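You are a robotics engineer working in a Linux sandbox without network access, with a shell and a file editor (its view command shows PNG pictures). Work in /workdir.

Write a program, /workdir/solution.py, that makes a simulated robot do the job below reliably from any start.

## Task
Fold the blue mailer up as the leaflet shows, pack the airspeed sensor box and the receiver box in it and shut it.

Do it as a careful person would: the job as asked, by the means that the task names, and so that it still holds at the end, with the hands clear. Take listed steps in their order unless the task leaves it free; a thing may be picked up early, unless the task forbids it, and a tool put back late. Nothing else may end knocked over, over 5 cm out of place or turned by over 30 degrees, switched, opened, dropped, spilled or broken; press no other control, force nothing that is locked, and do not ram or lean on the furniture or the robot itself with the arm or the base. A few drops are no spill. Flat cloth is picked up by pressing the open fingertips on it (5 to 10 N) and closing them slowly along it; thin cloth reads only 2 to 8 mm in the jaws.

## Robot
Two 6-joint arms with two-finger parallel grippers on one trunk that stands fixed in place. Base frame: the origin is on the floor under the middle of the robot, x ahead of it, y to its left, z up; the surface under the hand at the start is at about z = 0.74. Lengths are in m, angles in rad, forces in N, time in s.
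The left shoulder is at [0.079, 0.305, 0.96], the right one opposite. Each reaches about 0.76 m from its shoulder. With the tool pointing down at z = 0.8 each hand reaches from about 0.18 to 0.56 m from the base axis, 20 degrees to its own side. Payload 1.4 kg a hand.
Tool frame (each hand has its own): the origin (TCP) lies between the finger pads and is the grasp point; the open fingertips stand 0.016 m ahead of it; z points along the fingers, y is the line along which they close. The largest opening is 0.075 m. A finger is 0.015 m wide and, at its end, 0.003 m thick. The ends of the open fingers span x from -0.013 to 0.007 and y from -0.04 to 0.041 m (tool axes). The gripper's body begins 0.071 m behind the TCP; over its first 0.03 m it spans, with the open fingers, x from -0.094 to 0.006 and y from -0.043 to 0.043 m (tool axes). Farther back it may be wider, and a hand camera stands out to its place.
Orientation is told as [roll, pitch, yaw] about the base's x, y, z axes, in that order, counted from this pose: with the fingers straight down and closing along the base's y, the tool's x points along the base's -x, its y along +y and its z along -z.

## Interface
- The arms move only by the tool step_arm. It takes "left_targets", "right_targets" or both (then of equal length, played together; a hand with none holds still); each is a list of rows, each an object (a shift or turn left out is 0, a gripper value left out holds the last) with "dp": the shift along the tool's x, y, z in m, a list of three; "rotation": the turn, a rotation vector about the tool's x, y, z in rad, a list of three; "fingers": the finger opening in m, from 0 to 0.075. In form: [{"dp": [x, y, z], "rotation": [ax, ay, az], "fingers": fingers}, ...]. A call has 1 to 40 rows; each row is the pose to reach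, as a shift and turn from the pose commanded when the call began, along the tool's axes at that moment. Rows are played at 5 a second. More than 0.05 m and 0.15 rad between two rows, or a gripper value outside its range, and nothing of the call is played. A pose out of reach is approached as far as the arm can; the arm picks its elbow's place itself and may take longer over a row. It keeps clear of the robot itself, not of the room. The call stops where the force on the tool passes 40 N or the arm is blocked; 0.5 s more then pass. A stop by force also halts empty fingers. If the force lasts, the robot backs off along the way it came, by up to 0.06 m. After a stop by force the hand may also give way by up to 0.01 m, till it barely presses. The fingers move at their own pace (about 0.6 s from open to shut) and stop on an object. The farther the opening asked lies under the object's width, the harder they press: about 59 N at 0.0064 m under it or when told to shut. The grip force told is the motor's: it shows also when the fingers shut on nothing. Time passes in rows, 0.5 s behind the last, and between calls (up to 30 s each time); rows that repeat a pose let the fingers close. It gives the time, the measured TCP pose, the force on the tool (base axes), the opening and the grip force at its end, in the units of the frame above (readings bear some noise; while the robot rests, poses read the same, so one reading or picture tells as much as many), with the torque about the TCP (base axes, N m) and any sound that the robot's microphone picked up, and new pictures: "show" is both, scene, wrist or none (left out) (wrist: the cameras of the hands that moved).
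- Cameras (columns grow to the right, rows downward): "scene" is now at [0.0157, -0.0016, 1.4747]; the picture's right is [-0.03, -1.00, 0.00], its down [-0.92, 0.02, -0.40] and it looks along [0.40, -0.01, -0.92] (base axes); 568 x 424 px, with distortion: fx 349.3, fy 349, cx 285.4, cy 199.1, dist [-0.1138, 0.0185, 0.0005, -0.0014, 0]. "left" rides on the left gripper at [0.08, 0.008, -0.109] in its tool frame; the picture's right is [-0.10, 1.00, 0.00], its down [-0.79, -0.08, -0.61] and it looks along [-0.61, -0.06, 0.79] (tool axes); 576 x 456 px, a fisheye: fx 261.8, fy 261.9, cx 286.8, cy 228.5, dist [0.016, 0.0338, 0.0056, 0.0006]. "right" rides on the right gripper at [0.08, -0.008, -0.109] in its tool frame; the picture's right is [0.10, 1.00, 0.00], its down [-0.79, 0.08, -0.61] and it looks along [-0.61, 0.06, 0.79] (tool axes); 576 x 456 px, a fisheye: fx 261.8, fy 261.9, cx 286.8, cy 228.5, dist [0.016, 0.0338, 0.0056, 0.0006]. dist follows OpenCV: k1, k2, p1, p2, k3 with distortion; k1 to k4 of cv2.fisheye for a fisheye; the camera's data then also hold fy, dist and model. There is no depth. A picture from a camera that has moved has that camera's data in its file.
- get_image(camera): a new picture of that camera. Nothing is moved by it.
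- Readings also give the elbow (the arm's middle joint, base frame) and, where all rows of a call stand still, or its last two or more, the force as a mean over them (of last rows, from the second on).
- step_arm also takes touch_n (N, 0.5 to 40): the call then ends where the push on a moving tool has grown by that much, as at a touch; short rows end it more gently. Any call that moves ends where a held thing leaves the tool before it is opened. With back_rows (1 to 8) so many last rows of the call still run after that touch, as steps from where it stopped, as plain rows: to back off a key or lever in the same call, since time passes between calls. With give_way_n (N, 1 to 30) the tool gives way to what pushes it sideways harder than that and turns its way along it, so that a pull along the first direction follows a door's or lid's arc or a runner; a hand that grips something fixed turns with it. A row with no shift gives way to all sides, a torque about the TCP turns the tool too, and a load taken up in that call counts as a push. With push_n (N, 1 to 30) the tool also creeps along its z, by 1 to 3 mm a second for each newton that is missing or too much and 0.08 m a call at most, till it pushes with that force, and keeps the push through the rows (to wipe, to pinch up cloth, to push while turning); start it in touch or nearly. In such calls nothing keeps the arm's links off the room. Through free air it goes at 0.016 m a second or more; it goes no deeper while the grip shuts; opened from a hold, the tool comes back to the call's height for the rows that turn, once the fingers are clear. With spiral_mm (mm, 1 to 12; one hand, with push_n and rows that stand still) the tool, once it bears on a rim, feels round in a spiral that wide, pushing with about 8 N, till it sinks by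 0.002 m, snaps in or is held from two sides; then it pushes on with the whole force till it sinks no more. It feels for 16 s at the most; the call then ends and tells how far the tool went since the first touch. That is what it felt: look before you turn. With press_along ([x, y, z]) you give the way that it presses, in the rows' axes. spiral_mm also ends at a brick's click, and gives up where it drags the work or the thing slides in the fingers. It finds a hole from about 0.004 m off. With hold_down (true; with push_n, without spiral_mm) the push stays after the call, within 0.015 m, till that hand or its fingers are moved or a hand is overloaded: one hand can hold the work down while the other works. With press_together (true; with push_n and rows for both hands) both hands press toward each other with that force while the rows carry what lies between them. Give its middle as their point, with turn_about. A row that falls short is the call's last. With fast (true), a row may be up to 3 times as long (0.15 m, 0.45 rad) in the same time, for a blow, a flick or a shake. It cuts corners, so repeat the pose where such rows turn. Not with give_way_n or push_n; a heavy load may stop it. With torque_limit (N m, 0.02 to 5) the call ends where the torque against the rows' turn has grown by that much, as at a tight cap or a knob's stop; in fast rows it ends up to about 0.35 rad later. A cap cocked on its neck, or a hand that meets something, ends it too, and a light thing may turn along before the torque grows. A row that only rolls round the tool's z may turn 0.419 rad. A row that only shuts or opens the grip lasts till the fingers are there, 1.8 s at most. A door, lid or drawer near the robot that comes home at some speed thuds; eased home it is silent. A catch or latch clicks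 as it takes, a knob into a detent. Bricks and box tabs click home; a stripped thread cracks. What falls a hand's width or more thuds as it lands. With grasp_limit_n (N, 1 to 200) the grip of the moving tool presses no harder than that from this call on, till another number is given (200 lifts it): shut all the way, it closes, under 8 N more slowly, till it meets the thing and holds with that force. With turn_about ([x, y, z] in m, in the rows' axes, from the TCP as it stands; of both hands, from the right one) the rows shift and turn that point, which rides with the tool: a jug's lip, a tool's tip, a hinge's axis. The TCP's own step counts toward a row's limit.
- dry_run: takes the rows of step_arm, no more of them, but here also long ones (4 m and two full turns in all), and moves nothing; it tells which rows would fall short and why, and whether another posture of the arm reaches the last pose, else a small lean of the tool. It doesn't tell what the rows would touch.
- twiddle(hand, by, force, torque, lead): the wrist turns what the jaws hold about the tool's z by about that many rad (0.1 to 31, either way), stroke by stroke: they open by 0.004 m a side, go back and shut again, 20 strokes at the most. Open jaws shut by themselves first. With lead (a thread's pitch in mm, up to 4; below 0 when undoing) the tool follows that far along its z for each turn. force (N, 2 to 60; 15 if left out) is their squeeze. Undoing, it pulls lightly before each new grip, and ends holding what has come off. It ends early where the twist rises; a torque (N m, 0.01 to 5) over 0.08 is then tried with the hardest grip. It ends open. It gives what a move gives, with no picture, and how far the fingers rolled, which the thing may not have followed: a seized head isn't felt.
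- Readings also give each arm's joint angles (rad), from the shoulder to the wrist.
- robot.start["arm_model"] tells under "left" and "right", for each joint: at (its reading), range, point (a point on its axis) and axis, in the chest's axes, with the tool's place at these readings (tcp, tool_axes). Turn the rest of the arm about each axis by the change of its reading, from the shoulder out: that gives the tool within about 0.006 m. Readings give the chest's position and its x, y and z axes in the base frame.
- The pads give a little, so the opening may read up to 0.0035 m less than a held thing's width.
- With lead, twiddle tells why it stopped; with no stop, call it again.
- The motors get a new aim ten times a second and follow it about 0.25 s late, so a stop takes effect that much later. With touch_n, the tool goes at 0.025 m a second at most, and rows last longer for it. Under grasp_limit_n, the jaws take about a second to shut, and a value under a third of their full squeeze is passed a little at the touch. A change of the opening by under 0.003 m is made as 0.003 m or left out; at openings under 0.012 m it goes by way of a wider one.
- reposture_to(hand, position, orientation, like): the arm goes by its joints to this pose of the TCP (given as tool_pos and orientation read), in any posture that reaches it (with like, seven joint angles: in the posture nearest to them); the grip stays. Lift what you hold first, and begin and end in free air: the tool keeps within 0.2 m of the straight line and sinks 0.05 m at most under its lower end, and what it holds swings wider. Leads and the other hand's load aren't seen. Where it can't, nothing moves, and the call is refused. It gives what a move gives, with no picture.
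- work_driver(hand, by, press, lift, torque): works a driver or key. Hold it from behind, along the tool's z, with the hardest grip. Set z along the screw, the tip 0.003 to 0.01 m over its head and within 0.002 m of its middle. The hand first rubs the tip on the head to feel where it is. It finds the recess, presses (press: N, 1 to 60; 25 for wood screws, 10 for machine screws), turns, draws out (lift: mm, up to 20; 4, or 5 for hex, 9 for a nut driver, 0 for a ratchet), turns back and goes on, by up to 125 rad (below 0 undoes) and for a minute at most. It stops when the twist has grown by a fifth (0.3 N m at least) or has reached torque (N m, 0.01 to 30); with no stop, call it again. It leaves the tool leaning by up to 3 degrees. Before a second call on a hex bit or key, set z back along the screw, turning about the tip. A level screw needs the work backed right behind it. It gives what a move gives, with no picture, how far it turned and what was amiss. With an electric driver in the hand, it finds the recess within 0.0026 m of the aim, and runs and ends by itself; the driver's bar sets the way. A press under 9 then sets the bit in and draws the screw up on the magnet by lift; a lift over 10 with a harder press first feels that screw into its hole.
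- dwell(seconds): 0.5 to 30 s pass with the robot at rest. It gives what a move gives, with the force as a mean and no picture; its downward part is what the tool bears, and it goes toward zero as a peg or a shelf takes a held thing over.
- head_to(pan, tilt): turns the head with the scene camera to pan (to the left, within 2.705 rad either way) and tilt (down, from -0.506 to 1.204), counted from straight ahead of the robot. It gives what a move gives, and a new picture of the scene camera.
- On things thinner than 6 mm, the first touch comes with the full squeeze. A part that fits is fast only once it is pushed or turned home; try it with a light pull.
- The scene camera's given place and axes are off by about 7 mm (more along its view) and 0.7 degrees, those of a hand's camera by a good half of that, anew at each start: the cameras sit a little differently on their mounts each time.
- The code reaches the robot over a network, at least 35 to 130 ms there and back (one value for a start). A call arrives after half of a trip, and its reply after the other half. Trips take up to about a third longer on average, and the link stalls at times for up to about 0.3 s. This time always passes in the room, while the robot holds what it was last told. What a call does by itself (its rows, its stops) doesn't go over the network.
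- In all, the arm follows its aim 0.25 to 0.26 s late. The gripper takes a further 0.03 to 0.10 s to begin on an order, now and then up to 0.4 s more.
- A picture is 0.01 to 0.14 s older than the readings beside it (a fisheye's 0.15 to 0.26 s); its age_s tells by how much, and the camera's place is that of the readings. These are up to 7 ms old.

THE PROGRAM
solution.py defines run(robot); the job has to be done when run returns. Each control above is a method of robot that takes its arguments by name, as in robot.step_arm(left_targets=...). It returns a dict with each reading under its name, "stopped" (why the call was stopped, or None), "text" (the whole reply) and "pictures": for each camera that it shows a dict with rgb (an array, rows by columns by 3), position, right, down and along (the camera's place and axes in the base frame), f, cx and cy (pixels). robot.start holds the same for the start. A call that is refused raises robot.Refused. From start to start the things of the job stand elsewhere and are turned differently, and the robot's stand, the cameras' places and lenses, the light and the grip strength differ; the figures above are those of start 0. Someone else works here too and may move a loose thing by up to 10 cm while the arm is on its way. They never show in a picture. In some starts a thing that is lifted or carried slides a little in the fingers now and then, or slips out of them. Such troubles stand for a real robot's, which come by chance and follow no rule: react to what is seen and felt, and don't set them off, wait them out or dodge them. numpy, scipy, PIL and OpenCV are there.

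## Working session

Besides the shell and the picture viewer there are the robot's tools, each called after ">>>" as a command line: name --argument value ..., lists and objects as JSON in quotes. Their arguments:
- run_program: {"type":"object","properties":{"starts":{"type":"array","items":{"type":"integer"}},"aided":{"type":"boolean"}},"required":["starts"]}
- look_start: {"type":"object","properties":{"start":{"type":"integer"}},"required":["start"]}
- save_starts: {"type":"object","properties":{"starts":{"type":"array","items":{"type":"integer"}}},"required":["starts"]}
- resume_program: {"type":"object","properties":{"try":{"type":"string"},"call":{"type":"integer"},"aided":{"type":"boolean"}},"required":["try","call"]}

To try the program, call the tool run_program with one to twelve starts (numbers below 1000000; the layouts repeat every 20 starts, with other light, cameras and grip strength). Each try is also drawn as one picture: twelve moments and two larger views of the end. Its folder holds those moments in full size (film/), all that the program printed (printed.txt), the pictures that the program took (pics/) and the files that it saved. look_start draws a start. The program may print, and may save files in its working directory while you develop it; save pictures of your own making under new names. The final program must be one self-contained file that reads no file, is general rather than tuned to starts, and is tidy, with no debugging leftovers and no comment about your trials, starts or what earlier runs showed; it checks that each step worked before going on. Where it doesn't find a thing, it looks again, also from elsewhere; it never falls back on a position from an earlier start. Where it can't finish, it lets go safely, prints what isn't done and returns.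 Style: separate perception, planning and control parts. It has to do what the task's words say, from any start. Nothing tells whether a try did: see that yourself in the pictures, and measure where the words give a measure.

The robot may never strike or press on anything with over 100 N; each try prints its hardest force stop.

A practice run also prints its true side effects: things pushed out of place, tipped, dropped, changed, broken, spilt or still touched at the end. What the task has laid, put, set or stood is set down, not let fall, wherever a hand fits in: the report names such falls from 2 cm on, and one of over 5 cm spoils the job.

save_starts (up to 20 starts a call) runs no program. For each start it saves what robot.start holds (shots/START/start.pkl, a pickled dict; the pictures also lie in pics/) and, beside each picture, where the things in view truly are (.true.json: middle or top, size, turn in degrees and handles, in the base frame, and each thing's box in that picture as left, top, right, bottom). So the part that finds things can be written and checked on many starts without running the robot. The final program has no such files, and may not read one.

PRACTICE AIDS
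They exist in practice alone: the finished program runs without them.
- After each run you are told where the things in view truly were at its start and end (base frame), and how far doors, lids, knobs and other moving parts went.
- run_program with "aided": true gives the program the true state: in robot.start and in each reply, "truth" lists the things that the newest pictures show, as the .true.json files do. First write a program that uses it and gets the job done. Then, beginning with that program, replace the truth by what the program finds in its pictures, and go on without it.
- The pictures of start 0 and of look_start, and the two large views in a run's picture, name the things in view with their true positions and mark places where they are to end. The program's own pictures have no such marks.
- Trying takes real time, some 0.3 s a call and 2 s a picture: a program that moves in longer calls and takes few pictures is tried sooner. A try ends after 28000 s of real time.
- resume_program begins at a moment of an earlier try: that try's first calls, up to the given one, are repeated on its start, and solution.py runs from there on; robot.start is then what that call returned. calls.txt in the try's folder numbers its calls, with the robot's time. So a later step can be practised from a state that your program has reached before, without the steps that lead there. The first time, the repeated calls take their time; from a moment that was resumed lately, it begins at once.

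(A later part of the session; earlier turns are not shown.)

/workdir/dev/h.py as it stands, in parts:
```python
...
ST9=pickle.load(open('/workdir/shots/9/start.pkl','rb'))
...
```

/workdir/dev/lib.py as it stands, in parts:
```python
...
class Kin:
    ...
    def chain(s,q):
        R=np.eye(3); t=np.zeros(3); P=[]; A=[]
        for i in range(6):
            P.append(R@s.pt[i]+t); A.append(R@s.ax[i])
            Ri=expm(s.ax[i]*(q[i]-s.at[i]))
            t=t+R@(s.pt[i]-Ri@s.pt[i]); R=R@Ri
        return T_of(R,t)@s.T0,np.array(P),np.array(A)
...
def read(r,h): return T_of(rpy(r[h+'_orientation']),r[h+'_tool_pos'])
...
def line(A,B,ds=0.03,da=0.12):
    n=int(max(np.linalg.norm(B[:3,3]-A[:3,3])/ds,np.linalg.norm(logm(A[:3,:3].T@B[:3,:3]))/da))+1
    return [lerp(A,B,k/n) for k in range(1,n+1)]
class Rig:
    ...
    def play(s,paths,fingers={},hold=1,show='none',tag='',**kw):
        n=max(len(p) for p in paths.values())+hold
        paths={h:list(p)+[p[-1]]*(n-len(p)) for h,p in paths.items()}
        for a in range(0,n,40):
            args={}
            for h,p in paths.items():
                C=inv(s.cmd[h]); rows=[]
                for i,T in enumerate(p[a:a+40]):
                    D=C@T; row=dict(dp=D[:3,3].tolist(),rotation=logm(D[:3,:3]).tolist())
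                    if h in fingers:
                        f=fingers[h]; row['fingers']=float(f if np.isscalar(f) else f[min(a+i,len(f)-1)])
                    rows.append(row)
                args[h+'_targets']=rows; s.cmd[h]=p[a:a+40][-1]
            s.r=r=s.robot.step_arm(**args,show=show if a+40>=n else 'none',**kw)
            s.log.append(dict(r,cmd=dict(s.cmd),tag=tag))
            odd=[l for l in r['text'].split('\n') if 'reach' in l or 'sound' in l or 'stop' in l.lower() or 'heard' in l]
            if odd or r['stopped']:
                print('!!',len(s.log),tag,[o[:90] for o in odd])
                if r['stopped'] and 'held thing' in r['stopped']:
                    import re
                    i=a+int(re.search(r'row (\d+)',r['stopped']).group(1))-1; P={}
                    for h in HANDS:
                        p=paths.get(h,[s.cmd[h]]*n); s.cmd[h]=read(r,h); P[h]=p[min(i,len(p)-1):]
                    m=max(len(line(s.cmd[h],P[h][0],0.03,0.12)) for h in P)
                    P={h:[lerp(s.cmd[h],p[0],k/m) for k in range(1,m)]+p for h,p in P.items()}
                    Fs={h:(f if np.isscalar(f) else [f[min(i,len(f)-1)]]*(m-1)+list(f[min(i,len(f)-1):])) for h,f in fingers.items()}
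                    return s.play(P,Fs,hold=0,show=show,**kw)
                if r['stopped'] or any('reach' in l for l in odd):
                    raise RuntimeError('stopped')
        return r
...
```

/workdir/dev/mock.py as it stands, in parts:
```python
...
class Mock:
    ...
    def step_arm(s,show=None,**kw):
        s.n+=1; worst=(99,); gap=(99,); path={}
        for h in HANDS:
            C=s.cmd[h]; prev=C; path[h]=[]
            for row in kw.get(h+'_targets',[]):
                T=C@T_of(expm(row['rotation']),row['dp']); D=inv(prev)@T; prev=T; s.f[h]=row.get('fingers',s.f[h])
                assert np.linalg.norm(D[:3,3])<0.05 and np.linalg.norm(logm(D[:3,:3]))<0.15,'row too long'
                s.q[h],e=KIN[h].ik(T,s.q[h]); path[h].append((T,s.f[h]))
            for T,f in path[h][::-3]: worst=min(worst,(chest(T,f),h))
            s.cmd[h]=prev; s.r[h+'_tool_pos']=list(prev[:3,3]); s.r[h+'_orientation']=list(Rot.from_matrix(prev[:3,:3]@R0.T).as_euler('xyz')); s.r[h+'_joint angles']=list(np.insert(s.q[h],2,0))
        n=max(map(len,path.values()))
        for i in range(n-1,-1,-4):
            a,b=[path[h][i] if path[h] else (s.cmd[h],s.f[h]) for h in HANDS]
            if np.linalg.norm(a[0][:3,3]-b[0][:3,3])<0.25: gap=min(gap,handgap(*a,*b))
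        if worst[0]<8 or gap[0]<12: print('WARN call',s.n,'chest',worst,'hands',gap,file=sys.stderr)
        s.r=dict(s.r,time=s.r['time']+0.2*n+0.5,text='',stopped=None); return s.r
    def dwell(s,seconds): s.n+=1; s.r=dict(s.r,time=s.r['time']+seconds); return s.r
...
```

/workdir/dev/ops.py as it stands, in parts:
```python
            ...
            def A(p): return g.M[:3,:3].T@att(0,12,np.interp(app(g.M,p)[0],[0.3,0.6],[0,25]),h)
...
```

View /workdir/tmp/a.png

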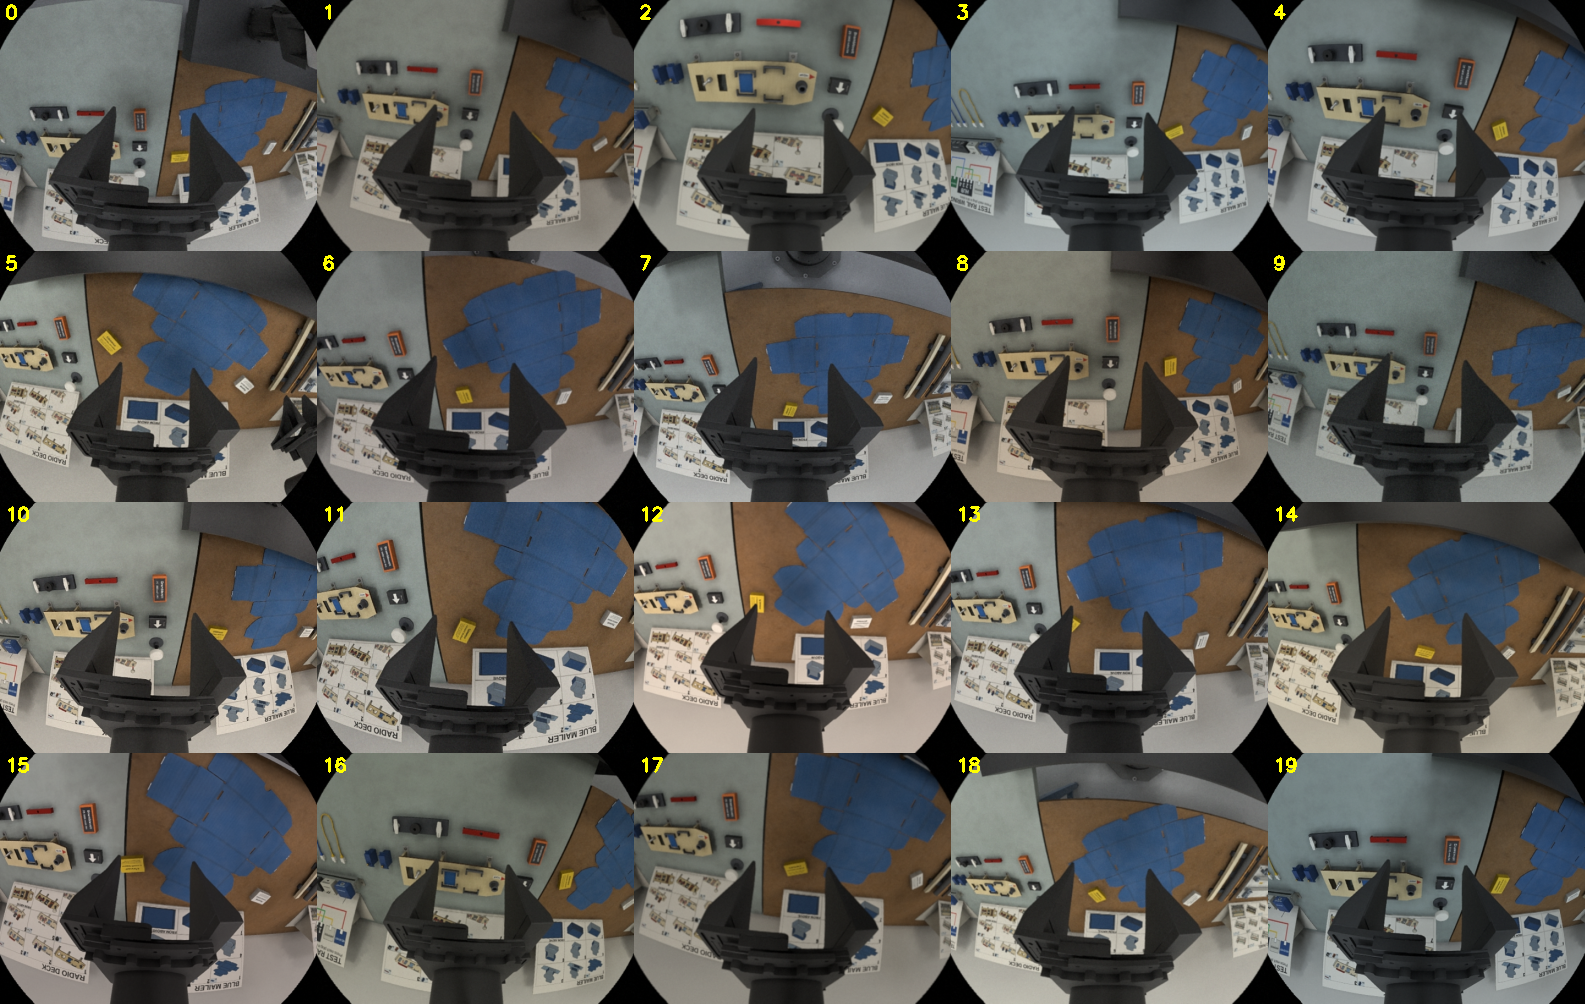

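```bash
cd /workdir; cat dev/outl.py dev/kcal.py dev/tips.py; python - <<'E'
import pickle
st,L=pickle.load(open('/workdir/runs/076_start9/log.pkl','rb'))
r=L[1]; print({k:v for k,v in r.items() if k not in('pictures','truth','cmd')}); p=r['pictures']['left']; print({k:v for k,v in p.items() if k!='rgb'})
s=pickle.load(open('/workdir/shots/3/start.pkl','rb')); print(s.keys()); print({k:v for k,v in s['pictures']['left'].items() if k!='rgb'}); print(s['arm_model']['left'])
E
```

```text
from lib import *
from scipy.optimize import least_squares
from scipy.ndimage import map_coordinates as mc, gaussian_filter as gf
half=np.array([(-109.5,0),(-112.4,7),(-119.5,10),(-119.5,90),(-117.2,90.1),(-115.6,119),(-101.2,141.6),(-61,141.6),(-57.2,141.7),(-57.2,156.2),(-53.4,156.3),(-53.4,163),(-50.6,223.6),(50.6,223.6),(53.4,163),(53.4,156.3),(57.2,156.2),(57.2,141.7),(61,141.6),(101.2,141.6),(115.6,119),(117,92),(120.4,88),(126.8,101),(135,111.5),(144,120),(156,129),(168.8,136),(204,136),(223,84),(229,82),(230,77.6),(268,77.6),(278,75),(285.3,67.6),(288,57.6),(288,0)])/1000
def full(half): return np.vstack([half,half[-2:0:-1]*[1,-1]])
def samples(poly,ds=0.004):
    P=[];N=[]
    for a,b in zip(poly,np.roll(poly,-1,0)):
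        L=np.linalg.norm(b-a); n=int(L/ds)
        if n<1: continue
        t=(np.arange(n)+.5)/n; P.append(a+t[:,None]*(b-a)); N.append(np.tile([-(b-a)[1]/L,(b-a)[0]/L],(n,1)))
    return np.vstack(P),np.vstack(N)
def feat(rgb):
    f=gf(rgb.astype(np.float32),(0.7,0.7,0)); return (f[...,2]-f[...,0])/(f[...,2]+f[...,0]+10)
def upd(T,x): return T_of(expm(x[3:6]),x[:3])@T
def fit(pic,Tcm,poly,ranges=(45,30,20,10,5,3,3),th=0.0026):
    F=feat(pic['rgb']); P2,N2=samples(poly); T=Tcm
    for rg in ranges:
        c=inv(T)[:3,3]; facing=((c[:2]-P2)*N2).sum(1)>0
        P=np.c_[P2,np.where(facing,0,th)]; Tn=np.c_[N2[:,1],-N2[:,0],N2[:,0]*0]
        uv=proj(pic,app(T,P)); t=proj(pic,app(T,P+Tn*1e-3))-uv; n=np.c_[-t[:,1],t[:,0]]; n/=np.linalg.norm(n,axis=1)[:,None]
        n*=np.sign(((proj(pic,app(T,P+np.c_[N2,N2[:,0]*0]*1e-3))-uv)*n).sum(1))[:,None]
        s=np.arange(-rg-3,rg+3.1,0.5); Q=uv[:,None]+s[None,:,None]*n[:,None]
        V=mc(F,[Q[...,1],Q[...,0]],order=1,cval=0)
        cr=(V[:,6:-7]>0)&(V[:,7:-6]<=0)&(V[:,1:-12]>0.15)&(V[:,12:-1]<-0.12)
        d=np.where(cr,np.abs(s[6:-7]),1e9); k=d.argmin(1); ok=d.min(1)<1e8; k+=6; i=np.arange(len(k))
        off=s[k]+0.5*V[i,k]/(V[i,k]-V[i,k+1]+1e-9); tg=(uv+off[:,None]*n)[ok]
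        if ok.sum()<20: return T,0,9,None
        res=lambda x:np.r_[((proj(pic,app(upd(T,x),P[ok]))-tg)*n[ok]).sum(1),x[:3]*(300 if rg>10 else 10),x[3:]*(30 if rg>10 else 1)]
        sol=least_squares(res,np.zeros(6),loss='cauchy',f_scale=max(0.7,rg/5)); T=upd(T,sol.x)
    return T,ok.sum(),np.median(np.abs(sol.fun[:-6])),(P[ok],tg)
if __name__=='__main__':
    st,L=pickle.load(open('runs/004_start9/log.pkl','rb')); M=mailer_T(st)
    acc=[];out=[]
    for r in L:
        for h,p in r['pictures'].items():
            T0=inv(camT(p))@M; T,n,e,_=fit(p,T0,full(half)); D=M@inv(T)
            print(h,n,round(e,2),(D-camT(p))[:3,3],np.degrees(logm(camT(p)[:3,:3].T@D[:3,:3])).round(1))
            out.append((h,r,T,n,e))
            if n>90 and e<1.3:
                im=rectify(p,T,ext=(-0.14,0.31,-0.24,0.24),res=0.0004).astype(np.float32); ok=np.abs(feat(im))>0.1
                ok=cv2.morphologyEx(ok.astype(np.uint8),cv2.MORPH_CLOSE,np.ones((21,21)))>0
                im[~ok]=np.nan; acc.append(im.astype(np.float16)); acc.append(im[:,::-1].astype(np.float16))
    S=np.zeros(acc[0].shape);C=np.zeros(acc[0].shape)
    for a in acc: S+=np.nan_to_num(a);C+=~np.isnan(a)
    m=(S/np.maximum(C,1)*1.6).clip(0,255).astype(np.uint8); cv2.imwrite('tmp/mean.png',m[...,::-1])
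    pickle.dump([(h,joints(r,h),camT(r['pictures'][h]),read(r,h),T,n,e) for h,r,T,n,e in out],open('tmp/cal9.pkl','wb'))
from lib import *
from scipy.optimize import least_squares
st,L=pickle.load(open('runs/004_start9/log.pkl','rb')); D=pickle.load(open('tmp/cal9.pkl','rb')); M0=mailer_T(st)
K={h:Kin(st,h) for h in HANDS}
cm={}
for r in L:
    for h in r['pictures']: cm.setdefault(h,[]).append(r)
def run(mode):
    def res(x):
        M=M0@T_of(Rz(x[0]),[x[1]/1e3,x[2]/1e3,x[3]/1e3]); out=[]; pr=[x[:4]/[0.3,0.3,0.3,0.3]]
        for h,q,C,Tr,T,n,e in D:
            y=x[4:][HANDS.index(h)*24:][:24]; k=K[h]
            q,_=k.ik(Tr,q,3); F,P,A=k.chain(q)
            # gravity torque: point masses
            ms=[(1.5,(P[1]+P[2])/2,1),(1.0,(P[2]+P[3])/2,2),(0.45,P[4],3),(0.4,P[5],4),(0.7,app(F,[-0.04,0,-0.1]),5)]
            tau=np.array([sum(np.cross(c-P[i],[0,0,-9.81*m])@A[i] for m,c,j in ms if j>=i) for i in range(6)])
            dq=np.radians(y[:6])
            if mode>=1: dq=dq+np.radians(y[12:18])*tau/np.array([1,8,5,1,0.5,0.1])
            if mode>=2: dq=dq+np.radians(y[18:24])*np.tanh(tau/0.03)
            Cm=k.fk(q+dq)@inv(Tr)@C@T_of(expm(np.radians(y[9:12])),y[6:9]/1e3)
            E=inv(Cm)@M@inv(T)
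            tip=app(inv(C)@Tr,[0,0,0.016])
            out.append(np.r_[(app(E,tip)-tip)*1e3,np.degrees(logm(E[:3,:3]))*3])
        for i in range(2): pr.append(x[4+24*i:][:24]/np.r_[[3]*6,[3]*3,[.5]*3,[2]*12])
        return np.r_[np.ravel(out),np.concatenate(pr)]
    s=least_squares(res,np.zeros(52),loss='soft_l1',diff_step=None,x_scale=1.0)
    print('mode',mode,'M',s.x[:4].round(2)); 
    for i in range(2): print(HANDS[i],s.x[4+24*i:][:24].round(2).reshape(4,6)[:2+mode].tolist())
    R=s.fun[:len(D)*6].reshape(-1,6); print('rms',R[:22].std(0).round(2),R[22:].std(0).round(2)); return R
for m in range(3): R=run(m)
from lib import *
rows=[]
for h in HANDS:
    ims=[]
    for i in range(20):
        p=pickle.load(open(f'shots/{i}/start.pkl','rb'))['pictures'][h]
        ims.append(np.hstack([p['rgb'][175:255,180:230],p['rgb'][175:255,335:385]]))
    rows+= [np.hstack(ims[:10]),np.hstack(ims[10:])]
    s=pickle.load(open(f'shots/0/start.pkl','rb'))
    for i in range(3):
        s=pickle.load(open(f'shots/{i}/start.pkl','rb')); p=s['pictures'][h]; C=inv(read(s,h))@camT(p); print(h,C[:3].round(4).tolist(),proj(p,app(inv(C),[[0.003,-0.0375,0.016],[0.003,0.0375,0.016]])).round(1).tolist())
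im=np.vstack(rows); im=(255*(im/255.)**0.6).astype(np.uint8)
cv2.imwrite('tmp/a.png',cv2.resize(im[...,::-1],None,fx=1.8,fy=1.8,interpolation=cv2.INTER_CUBIC))
{'stopped': None, 'text': "time: 624.3\nleft_tool_pos: [0.3789, 0.0045, 0.847]\nleft_orientation: [0.243, -0.594, -1.674]\nleft_ft_force: [0.1, 0.0, 1.1]\nleft_wrist_torque: [0.01, -0.04, 0.0]\nleft_gripper_width: 0.0529\nleft_finger_force: 0.4\nleft_joint angles: [0.696, 0.387, 0.0, 1.997, 0.201, 1.25, -0.81]\nleft_elbow: [0.152, 0.2231, 1.2051]\nright_tool_pos: [0.3875, -0.238, 0.9269]\nright_orientation: [0.719, -0.011, -0.065]\nright_ft_force: [0.4, -0.2, -0.6]\nright_wrist_torque: [0.02, 0.03, 0.04]\nright_gripper_width: 0.0\nright_finger_force: 44.1\nright_joint angles: [-0.138, 0.428, 0.0, 1.681, 1.087, 0.853, -0.096]\nright_elbow: [0.1881, -0.318, 1.2]\nleft joints allow a turn about the tool's z of: [1.222, -2.967]\nchest position: [0.0001, 0.0001, 0.96]\nchest axes: [[1.0, 0.0, 0.0], [0.0, 1.0, 0.0], [0.0, 0.0, 1.0]]\nhead pan, tilt: [-0.276, 1.061]", 'time': 624.3, 'left_tool_pos': [0.3789, 0.0045, 0.847], 'left_orientation': [0.243, -0.594, -1.674], 'left_ft_force': [0.1, 0.0, 1.1], 'left_wrist_torque': [0.01, -0.04, 0.0], 'left_gripper_width': 0.0529, 'left_finger_force': 0.4, 'left_joint angles': [0.696, 0.387, 0.0, 1.997, 0.201, 1.25, -0.81], 'left_elbow': [0.152, 0.2231, 1.2051], 'right_tool_pos': [0.3875, -0.238, 0.9269], 'right_orientation': [0.719, -0.011, -0.065], 'right_ft_force': [0.4, -0.2, -0.6], 'right_wrist_torque': [0.02, 0.03, 0.04], 'right_gripper_width': 0.0, 'right_finger_force': 44.1, 'right_joint angles': [-0.138, 0.428, 0.0, 1.681, 1.087, 0.853, -0.096], 'right_elbow': [0.1881, -0.318, 1.2], "left joints allow a turn about the tool's z of": [1.222, -2.967], 'chest position': [0.0001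, 0.0001, 0.96], 'chest axes': [[1.0, 0.0, 0.0], [0.0, 1.0, 0.0], [0.0, 0.0, 1.0]], 'head pan, tilt': [-0.276, 1.061], 'tag': ''}
{'position': array([0.3734, 0.1325, 0.8911]), 'right': array([ 0.9664, -0.0471,  0.2529]), 'down': array([-0.255 , -0.3065,  0.9171]), 'along': array([ 0.0342, -0.9507, -0.3081]), 'f': 261.8, 'cx': 286.8, 'cy': 228.5, 'fy': 261.9, 'dist': array([0.016 , 0.0338, 0.0056, 0.0006]), 'model': 'fisheye', 'age_s': 0.156}
dict_keys(['stopped', 'text', 'time', 'left_tool_pos', 'left_orientation', 'left_ft_force', 'left_wrist_torque', 'left_gripper_width', 'left_finger_force', 'left_joint angles', 'left_elbow', 'right_tool_pos', 'right_orientation', 'right_ft_force', 'right_wrist_torque', 'right_gripper_width', 'right_finger_force', 'right_joint angles', 'right_elbow', 'chest position', 'chest axes', 'pictures', 'arm_model'])
{'position': array([0.2392, 0.5437, 1.0611]), 'right': array([0.0947, 0.9955, 0.0117]), 'down': array([ 0.785 , -0.0819,  0.6141]), 'along': array([ 0.6123, -0.049 , -0.7892]), 'f': 261.8, 'cx': 286.8, 'cy': 228.5, 'fy': 261.9, 'dist': array([0.016 , 0.0338, 0.0056, 0.0006]), 'model': 'fisheye', 'age_s': 0.243}
{'at': [-0.65886, 0.43319, 0.0, 1.40429, 1.29521, 1.58005, -0.65816], 'range': [[-2.58309, 3.01942], [-1.53589, 2.05949], [0.0, 0.0], [0.03491, 3.05433], [-1.53589, 1.53589], [0.03491, 3.10669], [-2.05949, 2.05949]], 'point': [[0.06, 0.3, -0.0409], [0.0758, 0.3122, 0.0], [0.0758, 0.3122, 0.0], [0.1634, 0.3801, 0.2396], [0.3628, 0.5344, 0.2329], [0.3945, 0.559, 0.1593], [0.3634, 0.5353, 0.1236]], 'axis': [[0.0, 0.0, -1.0], [-0.6122, 0.7907, 0.0], [0.0, 0.0, 0.0], [-0.6122, 0.7907, 0.0], [-0.6122, 0.7907, 0.0], [0.7906, 0.6122, 0.009], [-0.0014, -0.0128, 0.9999]], 'slides': [False, False, False, False, False, False, False], 'tcp':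 [0.3196, 0.537, -0.0074], 'tool_axes': [[-1.0, -0.0008, -0.0014], [-0.0008, 0.9999, 0.0128], [0.0014, 0.0128, -0.9999]]}
```

```bash
mkdir -p /workdir/src && cd /workdir/src && cat > p1_geometry.py <<'E'
"""Folds a blue mailer, packs two small boxes in it and shuts it.

Lengths are in mm, angles in degrees and forces in N, unless stated otherwise.
The table frame is the base frame raised to the table top. The mailer frame lies under
the middle of the mailer's floor, with x towards the lid. Motions are planned for the
left hand and the left half of the mailer, and mirrored for the right.
"""
import re
from dataclasses import dataclass, field, replace

import cv2
import numpy as np
from numpy.linalg import inv, norm
from scipy.ndimage import map_coordinates
from scipy.spatial.transform import Rotation

HANDS = ("left", "right")
OTHER = {"left": "right", "right": "left"}
SIGN = {"left": 1, "right": -1}
TABLE_HEIGHT = 740.0


class Trouble(Exception):
    """Something did not go as planned."""


# ----------------------------------------------------------------------------------------
# Geometry
# ----------------------------------------------------------------------------------------

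X, Y, Z = np.eye(3)
FINGERS_DOWN = np.diag([-1.0, 1.0, -1.0])


def vec(*values):
    return np.array(values, float)


def cos_sin(angle):
    return np.cos(np.radians(angle)), np.sin(np.radians(angle))


def turn(vector):
    """Rotation matrix of a rotation vector."""
    return cv2.Rodrigues(np.radians(np.asarray(vector, float)))[0]


def turn_vector(matrix):
    return np.degrees(Rotation.from_matrix(matrix).as_rotvec())


def nearest_turn(matrix):
    u, _, vt = np.linalg.svd(np.asarray(matrix, float))
    return u @ vt


def frame(rotation=np.eye(3), origin=(0, 0, 0)):
    result = np.eye(4)
    result[:3, :3], result[:3, 3] = rotation, origin
    return result


def flat_frame(x, y, yaw):
    return frame(turn(yaw * Z), (x, y, 0))


def hinge_frame(point, axis, angle):
    rotation = turn(angle * axis)
    return frame(rotation, point - rotation @ point)


def apply(transform, points):
    return np.asarray(points, float) @ transform[:3, :3].T + transform[:3, 3]


def twist(point, axis):
    """Spatial velocity of a turn by one degree about a line."""
    return np.radians(np.r_[axis, np.cross(point, axis)])


def slide(direction):
    """Spatial velocity of a shift by one mm."""
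    return np.r_[0, 0, 0, direction]


def rectangle(x0, x1, y0, y1):
    return [(x0, y0), (x1, y0), (x1, y1), (x0, y1)]


def mirrored(half):
    """Whole outline from its left half."""
    return half + [(x, -y) for x, y in half[::-1]]

E
cat > p4_arms.py <<'E'
# ----------------------------------------------------------------------------------------
# Control
# ----------------------------------------------------------------------------------------

DRIVEN_JOINTS = [0, 1, 3, 4, 5, 6]
JOINT_STIFFNESS = vec(80, 80, 80, 12, 12, 10) * 1000 * np.pi / 180   # N mm per degree
FINGER_END = 12.0


class Chain:
    """Kinematics of one arm in the table frame."""

    def __init__(self, start, hand):
        model = start["arm_model"][hand]
        chest = frame(nearest_turn(np.transpose(start["chest axes"])),
                      1000 * np.array(start["chest position"]) - TABLE_HEIGHT * Z)
        self.reference = np.degrees(model["at"])[DRIVEN_JOINTS]
        self.points = apply(chest, 1000 * np.array(model["point"])[DRIVEN_JOINTS])
        axes = np.array(model["axis"])[DRIVEN_JOINTS] @ chest[:3, :3].T
        self.axes = axes / norm(axes, axis=1, keepdims=True)
        self.tool = chest @ frame(nearest_turn(np.transpose(model["tool_axes"])),
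                                  1000 * np.array(model["tcp"]))
        self.low, self.high = np.degrees(model["range"])[DRIVEN_JOINTS].T

    def forward(self, joints):
        """The tool frame, and a point and the direction of each joint axis."""
        link, points, axes = np.eye(4), [], []
        for point, axis, angle in zip(self.points, self.axes, joints - self.reference):
            points.append(apply(link, point))
            axes.append(link[:3, :3] @ axis)
            link = link @ hinge_frame(point, axis, angle)
        return link @ self.tool, np.array(points), np.array(axes)

    def inverse(self, tool, joints, at=(0, 0, 0), margin=0.0):
        """Joints for a tool frame. Near a joint limit the tool leans so that its point `at` stays.

        Also returns how far that point misses and by how much the tool leans.
        """
        low, high = self.low + margin, self.high - margin
        low[2] += 2 * margin
        goal, weight = apply(tool, at), vec(1, 1, 1, 0.35, 0.35, 0.35)
        for _ in range(60):
            now, points, axes = self.forward(joints)
            point = apply(now, at)
            error = np.r_[goal - point, turn_vector(tool[:3, :3] @ now[:3, :3].T)]
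            jacobian = np.vstack([np.radians(np.cross(axes, point - points)).T, axes.T])
            free = np.ones(6, bool)
            while True:
                moving = jacobian * weight[:, None] * free
                step = np.linalg.solve(moving.T @ moving + 1e-5 * np.eye(6), moving.T @ (error * weight))
                stuck = ((joints <= low) & (step < 0)) | ((joints >= high) & (step > 0))
                if not stuck.any():
                    break
                free &= ~stuck
            step *= 15 / max(np.abs(step).max(), 15)
            before, joints = joints, np.clip(joints + step, low, high)
            if np.abs(joints - before).max() < 1e-3:
                break
        return joints, norm(error[:3]), norm(error[3:])


@dataclass
class Aim:
    """The tool's point `at` is to be at `point` and to exert `force` there."""
    point: np.ndarray
    attitude: np.ndarray
    opening: float = 0.0
    force: np.ndarray = field(default_factory=lambda: np.zeros(3))
    at: np.ndarray = field(default_factory=lambda: FINGER_END * Z)

    @property
    def tool(self):
        return frame(self.attitude, self.point - self.attitude @ self.at)

    def moved(self, transform):
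        rotation = transform[:3, :3]
        return Aim(apply(transform, self.point), rotation @ self.attitude, self.opening,
                   rotation @ self.force, self.at)

    def for_hand(self, hand):
        flip = vec(1, SIGN[hand], 1)
        return Aim(self.point * flip, self.attitude * flip * flip[:, None], self.opening,
                   self.force * flip, self.at * flip)

    def pushing(self, *force):
        return replace(self, force=vec(*force))

    def opened(self, opening):
        return replace(self, opening=opening)

    def shifted(self, *shift):
        """The same pose elsewhere, in free air."""
        return replace(self, point=self.point + shift, force=np.zeros(3))

    def backed(self, distance):
        return self.shifted(*(-distance * self.attitude[:, 2]))

    def rows_to(self, goal, stride):
        """Evenly spaced aims from here to the goal."""
        start = apply(self.tool, goal.at)
        swing = turn_vector(self.attitude.T @ goal.attitude)
        count = 1 + int(max(norm(goal.point - start) / stride, norm(swing) / 6.3,
                            norm((goal.tool - self.tool)[:3, 3]) / 35, norm(goal.force - self.force) / 3))
        return [Aim(start + t * (goal.point - start), self.attitude @ turn(t * swing),
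                    self.opening + t * (goal.opening - self.opening),
                    self.force + t * (goal.force - self.force), goal.at)
                for t in np.arange(1, count + 1) / count]


def attitude(yaw=0, roll=0, pitch=0):
    """Yaw swings the camera from the robot's side outward, roll leans the hand outward
    (at yaw 90 away from the robot) and pitch lowers the camera."""
    return turn(-yaw * Z) @ turn(-roll * X) @ turn(-pitch * Y) @ FINGERS_DOWN


def aim(x, y, z, yaw=0, roll=0, pitch=0, opening=0.0):
    return Aim(vec(x, y, z), attitude(yaw, roll, pitch), opening)


class Arm:
    """What is known of one arm: its last command, its readings and their errors."""

    def __init__(self, start, hand):
        self.hand, self.chain = hand, Chain(start, hand)
        self.offsets = np.zeros(6)        # true joint angles less the readings
        self.mount = np.zeros(6)          # shift and turn of the camera on its mount
        self.note(start)
        self.anchor()

    def note(self, reply):
        hand = self.hand
        self.reading = frame(Rotation.from_euler("xyz", reply[hand + "_orientation"]).as_matrix() @ FINGERS_DOWN,
                             1000 * np.array(reply[hand + "_tool_pos"]) - TABLE_HEIGHT * Z)
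        rough = np.degrees(reply[hand + "_joint angles"])[DRIVEN_JOINTS]
        self.joints = self.chain.inverse(self.reading, rough, margin=-3)[0]
        self.opening = 1000 * reply[hand + "_gripper_width"]

    def anchor(self):
        """Takes the place where the arm is for the one that it was told."""
        self.command, self.planned = self.reading, self.joints + self.offsets
        tool = self.tool
        self.aim = Aim(apply(tool, FINGER_END * Z), tool[:3, :3], float(np.clip(self.opening, 0, 75)))

    @property
    def tool(self):
        return self.chain.forward(self.joints + self.offsets)[0]

    @property
    def miss(self):
        return apply(self.tool, self.aim.at) - self.aim.point

    def commands(self, aims):
        """Frames to command so that the soft joints reach the aims and exert their forces."""
        joints, result = self.planned, []
        for row in aims:
            joints, miss, lean = self.chain.inverse(row.tool, joints, row.at, margin=6)
            if miss > 4 or lean > 25:
                raise Trouble(f"a place is out of the {self.hand} arm's reach")
            tool, points, axes = self.chain.forward(joints)
            torque = np.cross(axes, apply(tool, row.at) - points) @ row.force
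            told = np.clip(joints - self.offsets + torque / JOINT_STIFFNESS, self.chain.low + 1, self.chain.high - 1)
            result.append((row, joints, self.chain.forward(told)[0]))
        return result


class Arms:
    """Plays aims, given in the table frame, on both arms."""

    def __init__(self, robot):
        self.robot = robot
        self.arm = {hand: Arm(robot.start, hand) for hand in HANDS}
        self.reply = robot.start

    def __getitem__(self, hand):
        return self.arm[hand]

    def note(self, reply):
        self.reply = reply
        for arm in self.arm.values():
            arm.note(reply)

    def wait(self, seconds):
        self.note(self.robot.dwell(seconds=seconds))

    def play(self, paths, stride=30, rest=1, show="none", **options):
        """Moves each named hand through its aims and rests for some rows."""
        plans = {}
        for hand, aims in paths.items():
            rows = [self[hand].aim]
            for goal in aims:
                rows += rows[-1].rows_to(goal, stride)
            plans[hand] = self[hand].commands(rows[1:])
        count = max(map(len, plans.values())) + rest
        plans = {hand: plan + plan[-1:] * (count - len(plan)) for hand, plan in plans.items()}
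        for first in range(0, count, 40):
            part = {hand: plan[first:first + 40] for hand, plan in plans.items()}
            self.send(part, show=show if first + 40 >= count else "none", **options)
        return self.reply

    def send(self, plans, **options):
        for hand, plan in plans.items():
            origin = inv(self[hand].command)
            steps = [(row, origin @ command) for row, _, command in plan]
            options[hand + "_targets"] = [
                dict(dp=(step[:3, 3] / 1000).tolist(), rotation=np.radians(turn_vector(step[:3, :3])).tolist(),
                     fingers=float(np.clip(row.opening, 0, 75)) / 1000) for row, step in steps]
        self.note(self.robot.step_arm(**options))
        for hand, plan in plans.items():
            self[hand].aim, self[hand].planned, self[hand].command = plan[-1]
        if self.reply["stopped"]:
            raise Trouble(self.reply["stopped"])

E
cd /workdir; cat > solution.py <<'E'
import pickle,time
exec(open('/workdir/src/p1_geometry.py').read()); exec(open('/workdir/src/p4_arms.py').read())
SURVEY=[(330,170,220,0,10,15),(400,190,200,45,0,25),(430,150,160,90,0,25),(350,115,110,90,-20,30),(380,130,90,20,30,10),(430,140,100,10,55,10),(370,130,80,-15,55,10),(390,110,100,0,0,27),(430,220,130,0,15,0),(300,230,170,20,20,25)]
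def run(robot):
    t=time.time(); A=Arms(robot); log=[]
    for i,p in enumerate(SURVEY):
        r=A.play({h:[aim(*p,opening=0 if i==7 else 75).for_hand(h)] for h in HANDS},rest=3,show='wrist')
        log.append((r,{h:(A[h].planned,A[h].joints) for h in HANDS}))
    pickle.dump((robot.start,log),open('log.pkl','wb')); print(t%10000,time.time()%10000,r['time'])
E
sed -i 's/^import re$/import re/' src/p1_geometry.py; cat > dev/mock2.py <<'E'
import sys,os,runpy,pickle; sys.path.insert(0,'/workdir/dev')
from h import *
import importlib
src=open('/workdir/dev/mock.py').read().split("st=dict(ST9")[0]; exec(src)
os.chdir('/workdir/tmp')
for s in map(int,sys.argv[1:]):
    st=pickle.load(open(f'/workdir/shots/{s}/start.pkl','rb')); m=Mock(st); runpy.run_path('/workdir/solution.py',run_name='sol')['run'](m); print('ok',m.n)
E
python dev/mock2.py 9 5 10
```

```text
5835.555502176285 5836.017228126526 25.800000000000004
ok 10
5836.024138450623 5836.452111244202 24.400000000000006
ok 10
5836.458092451096 5836.914716243744 25.800000000000004
ok 10
```

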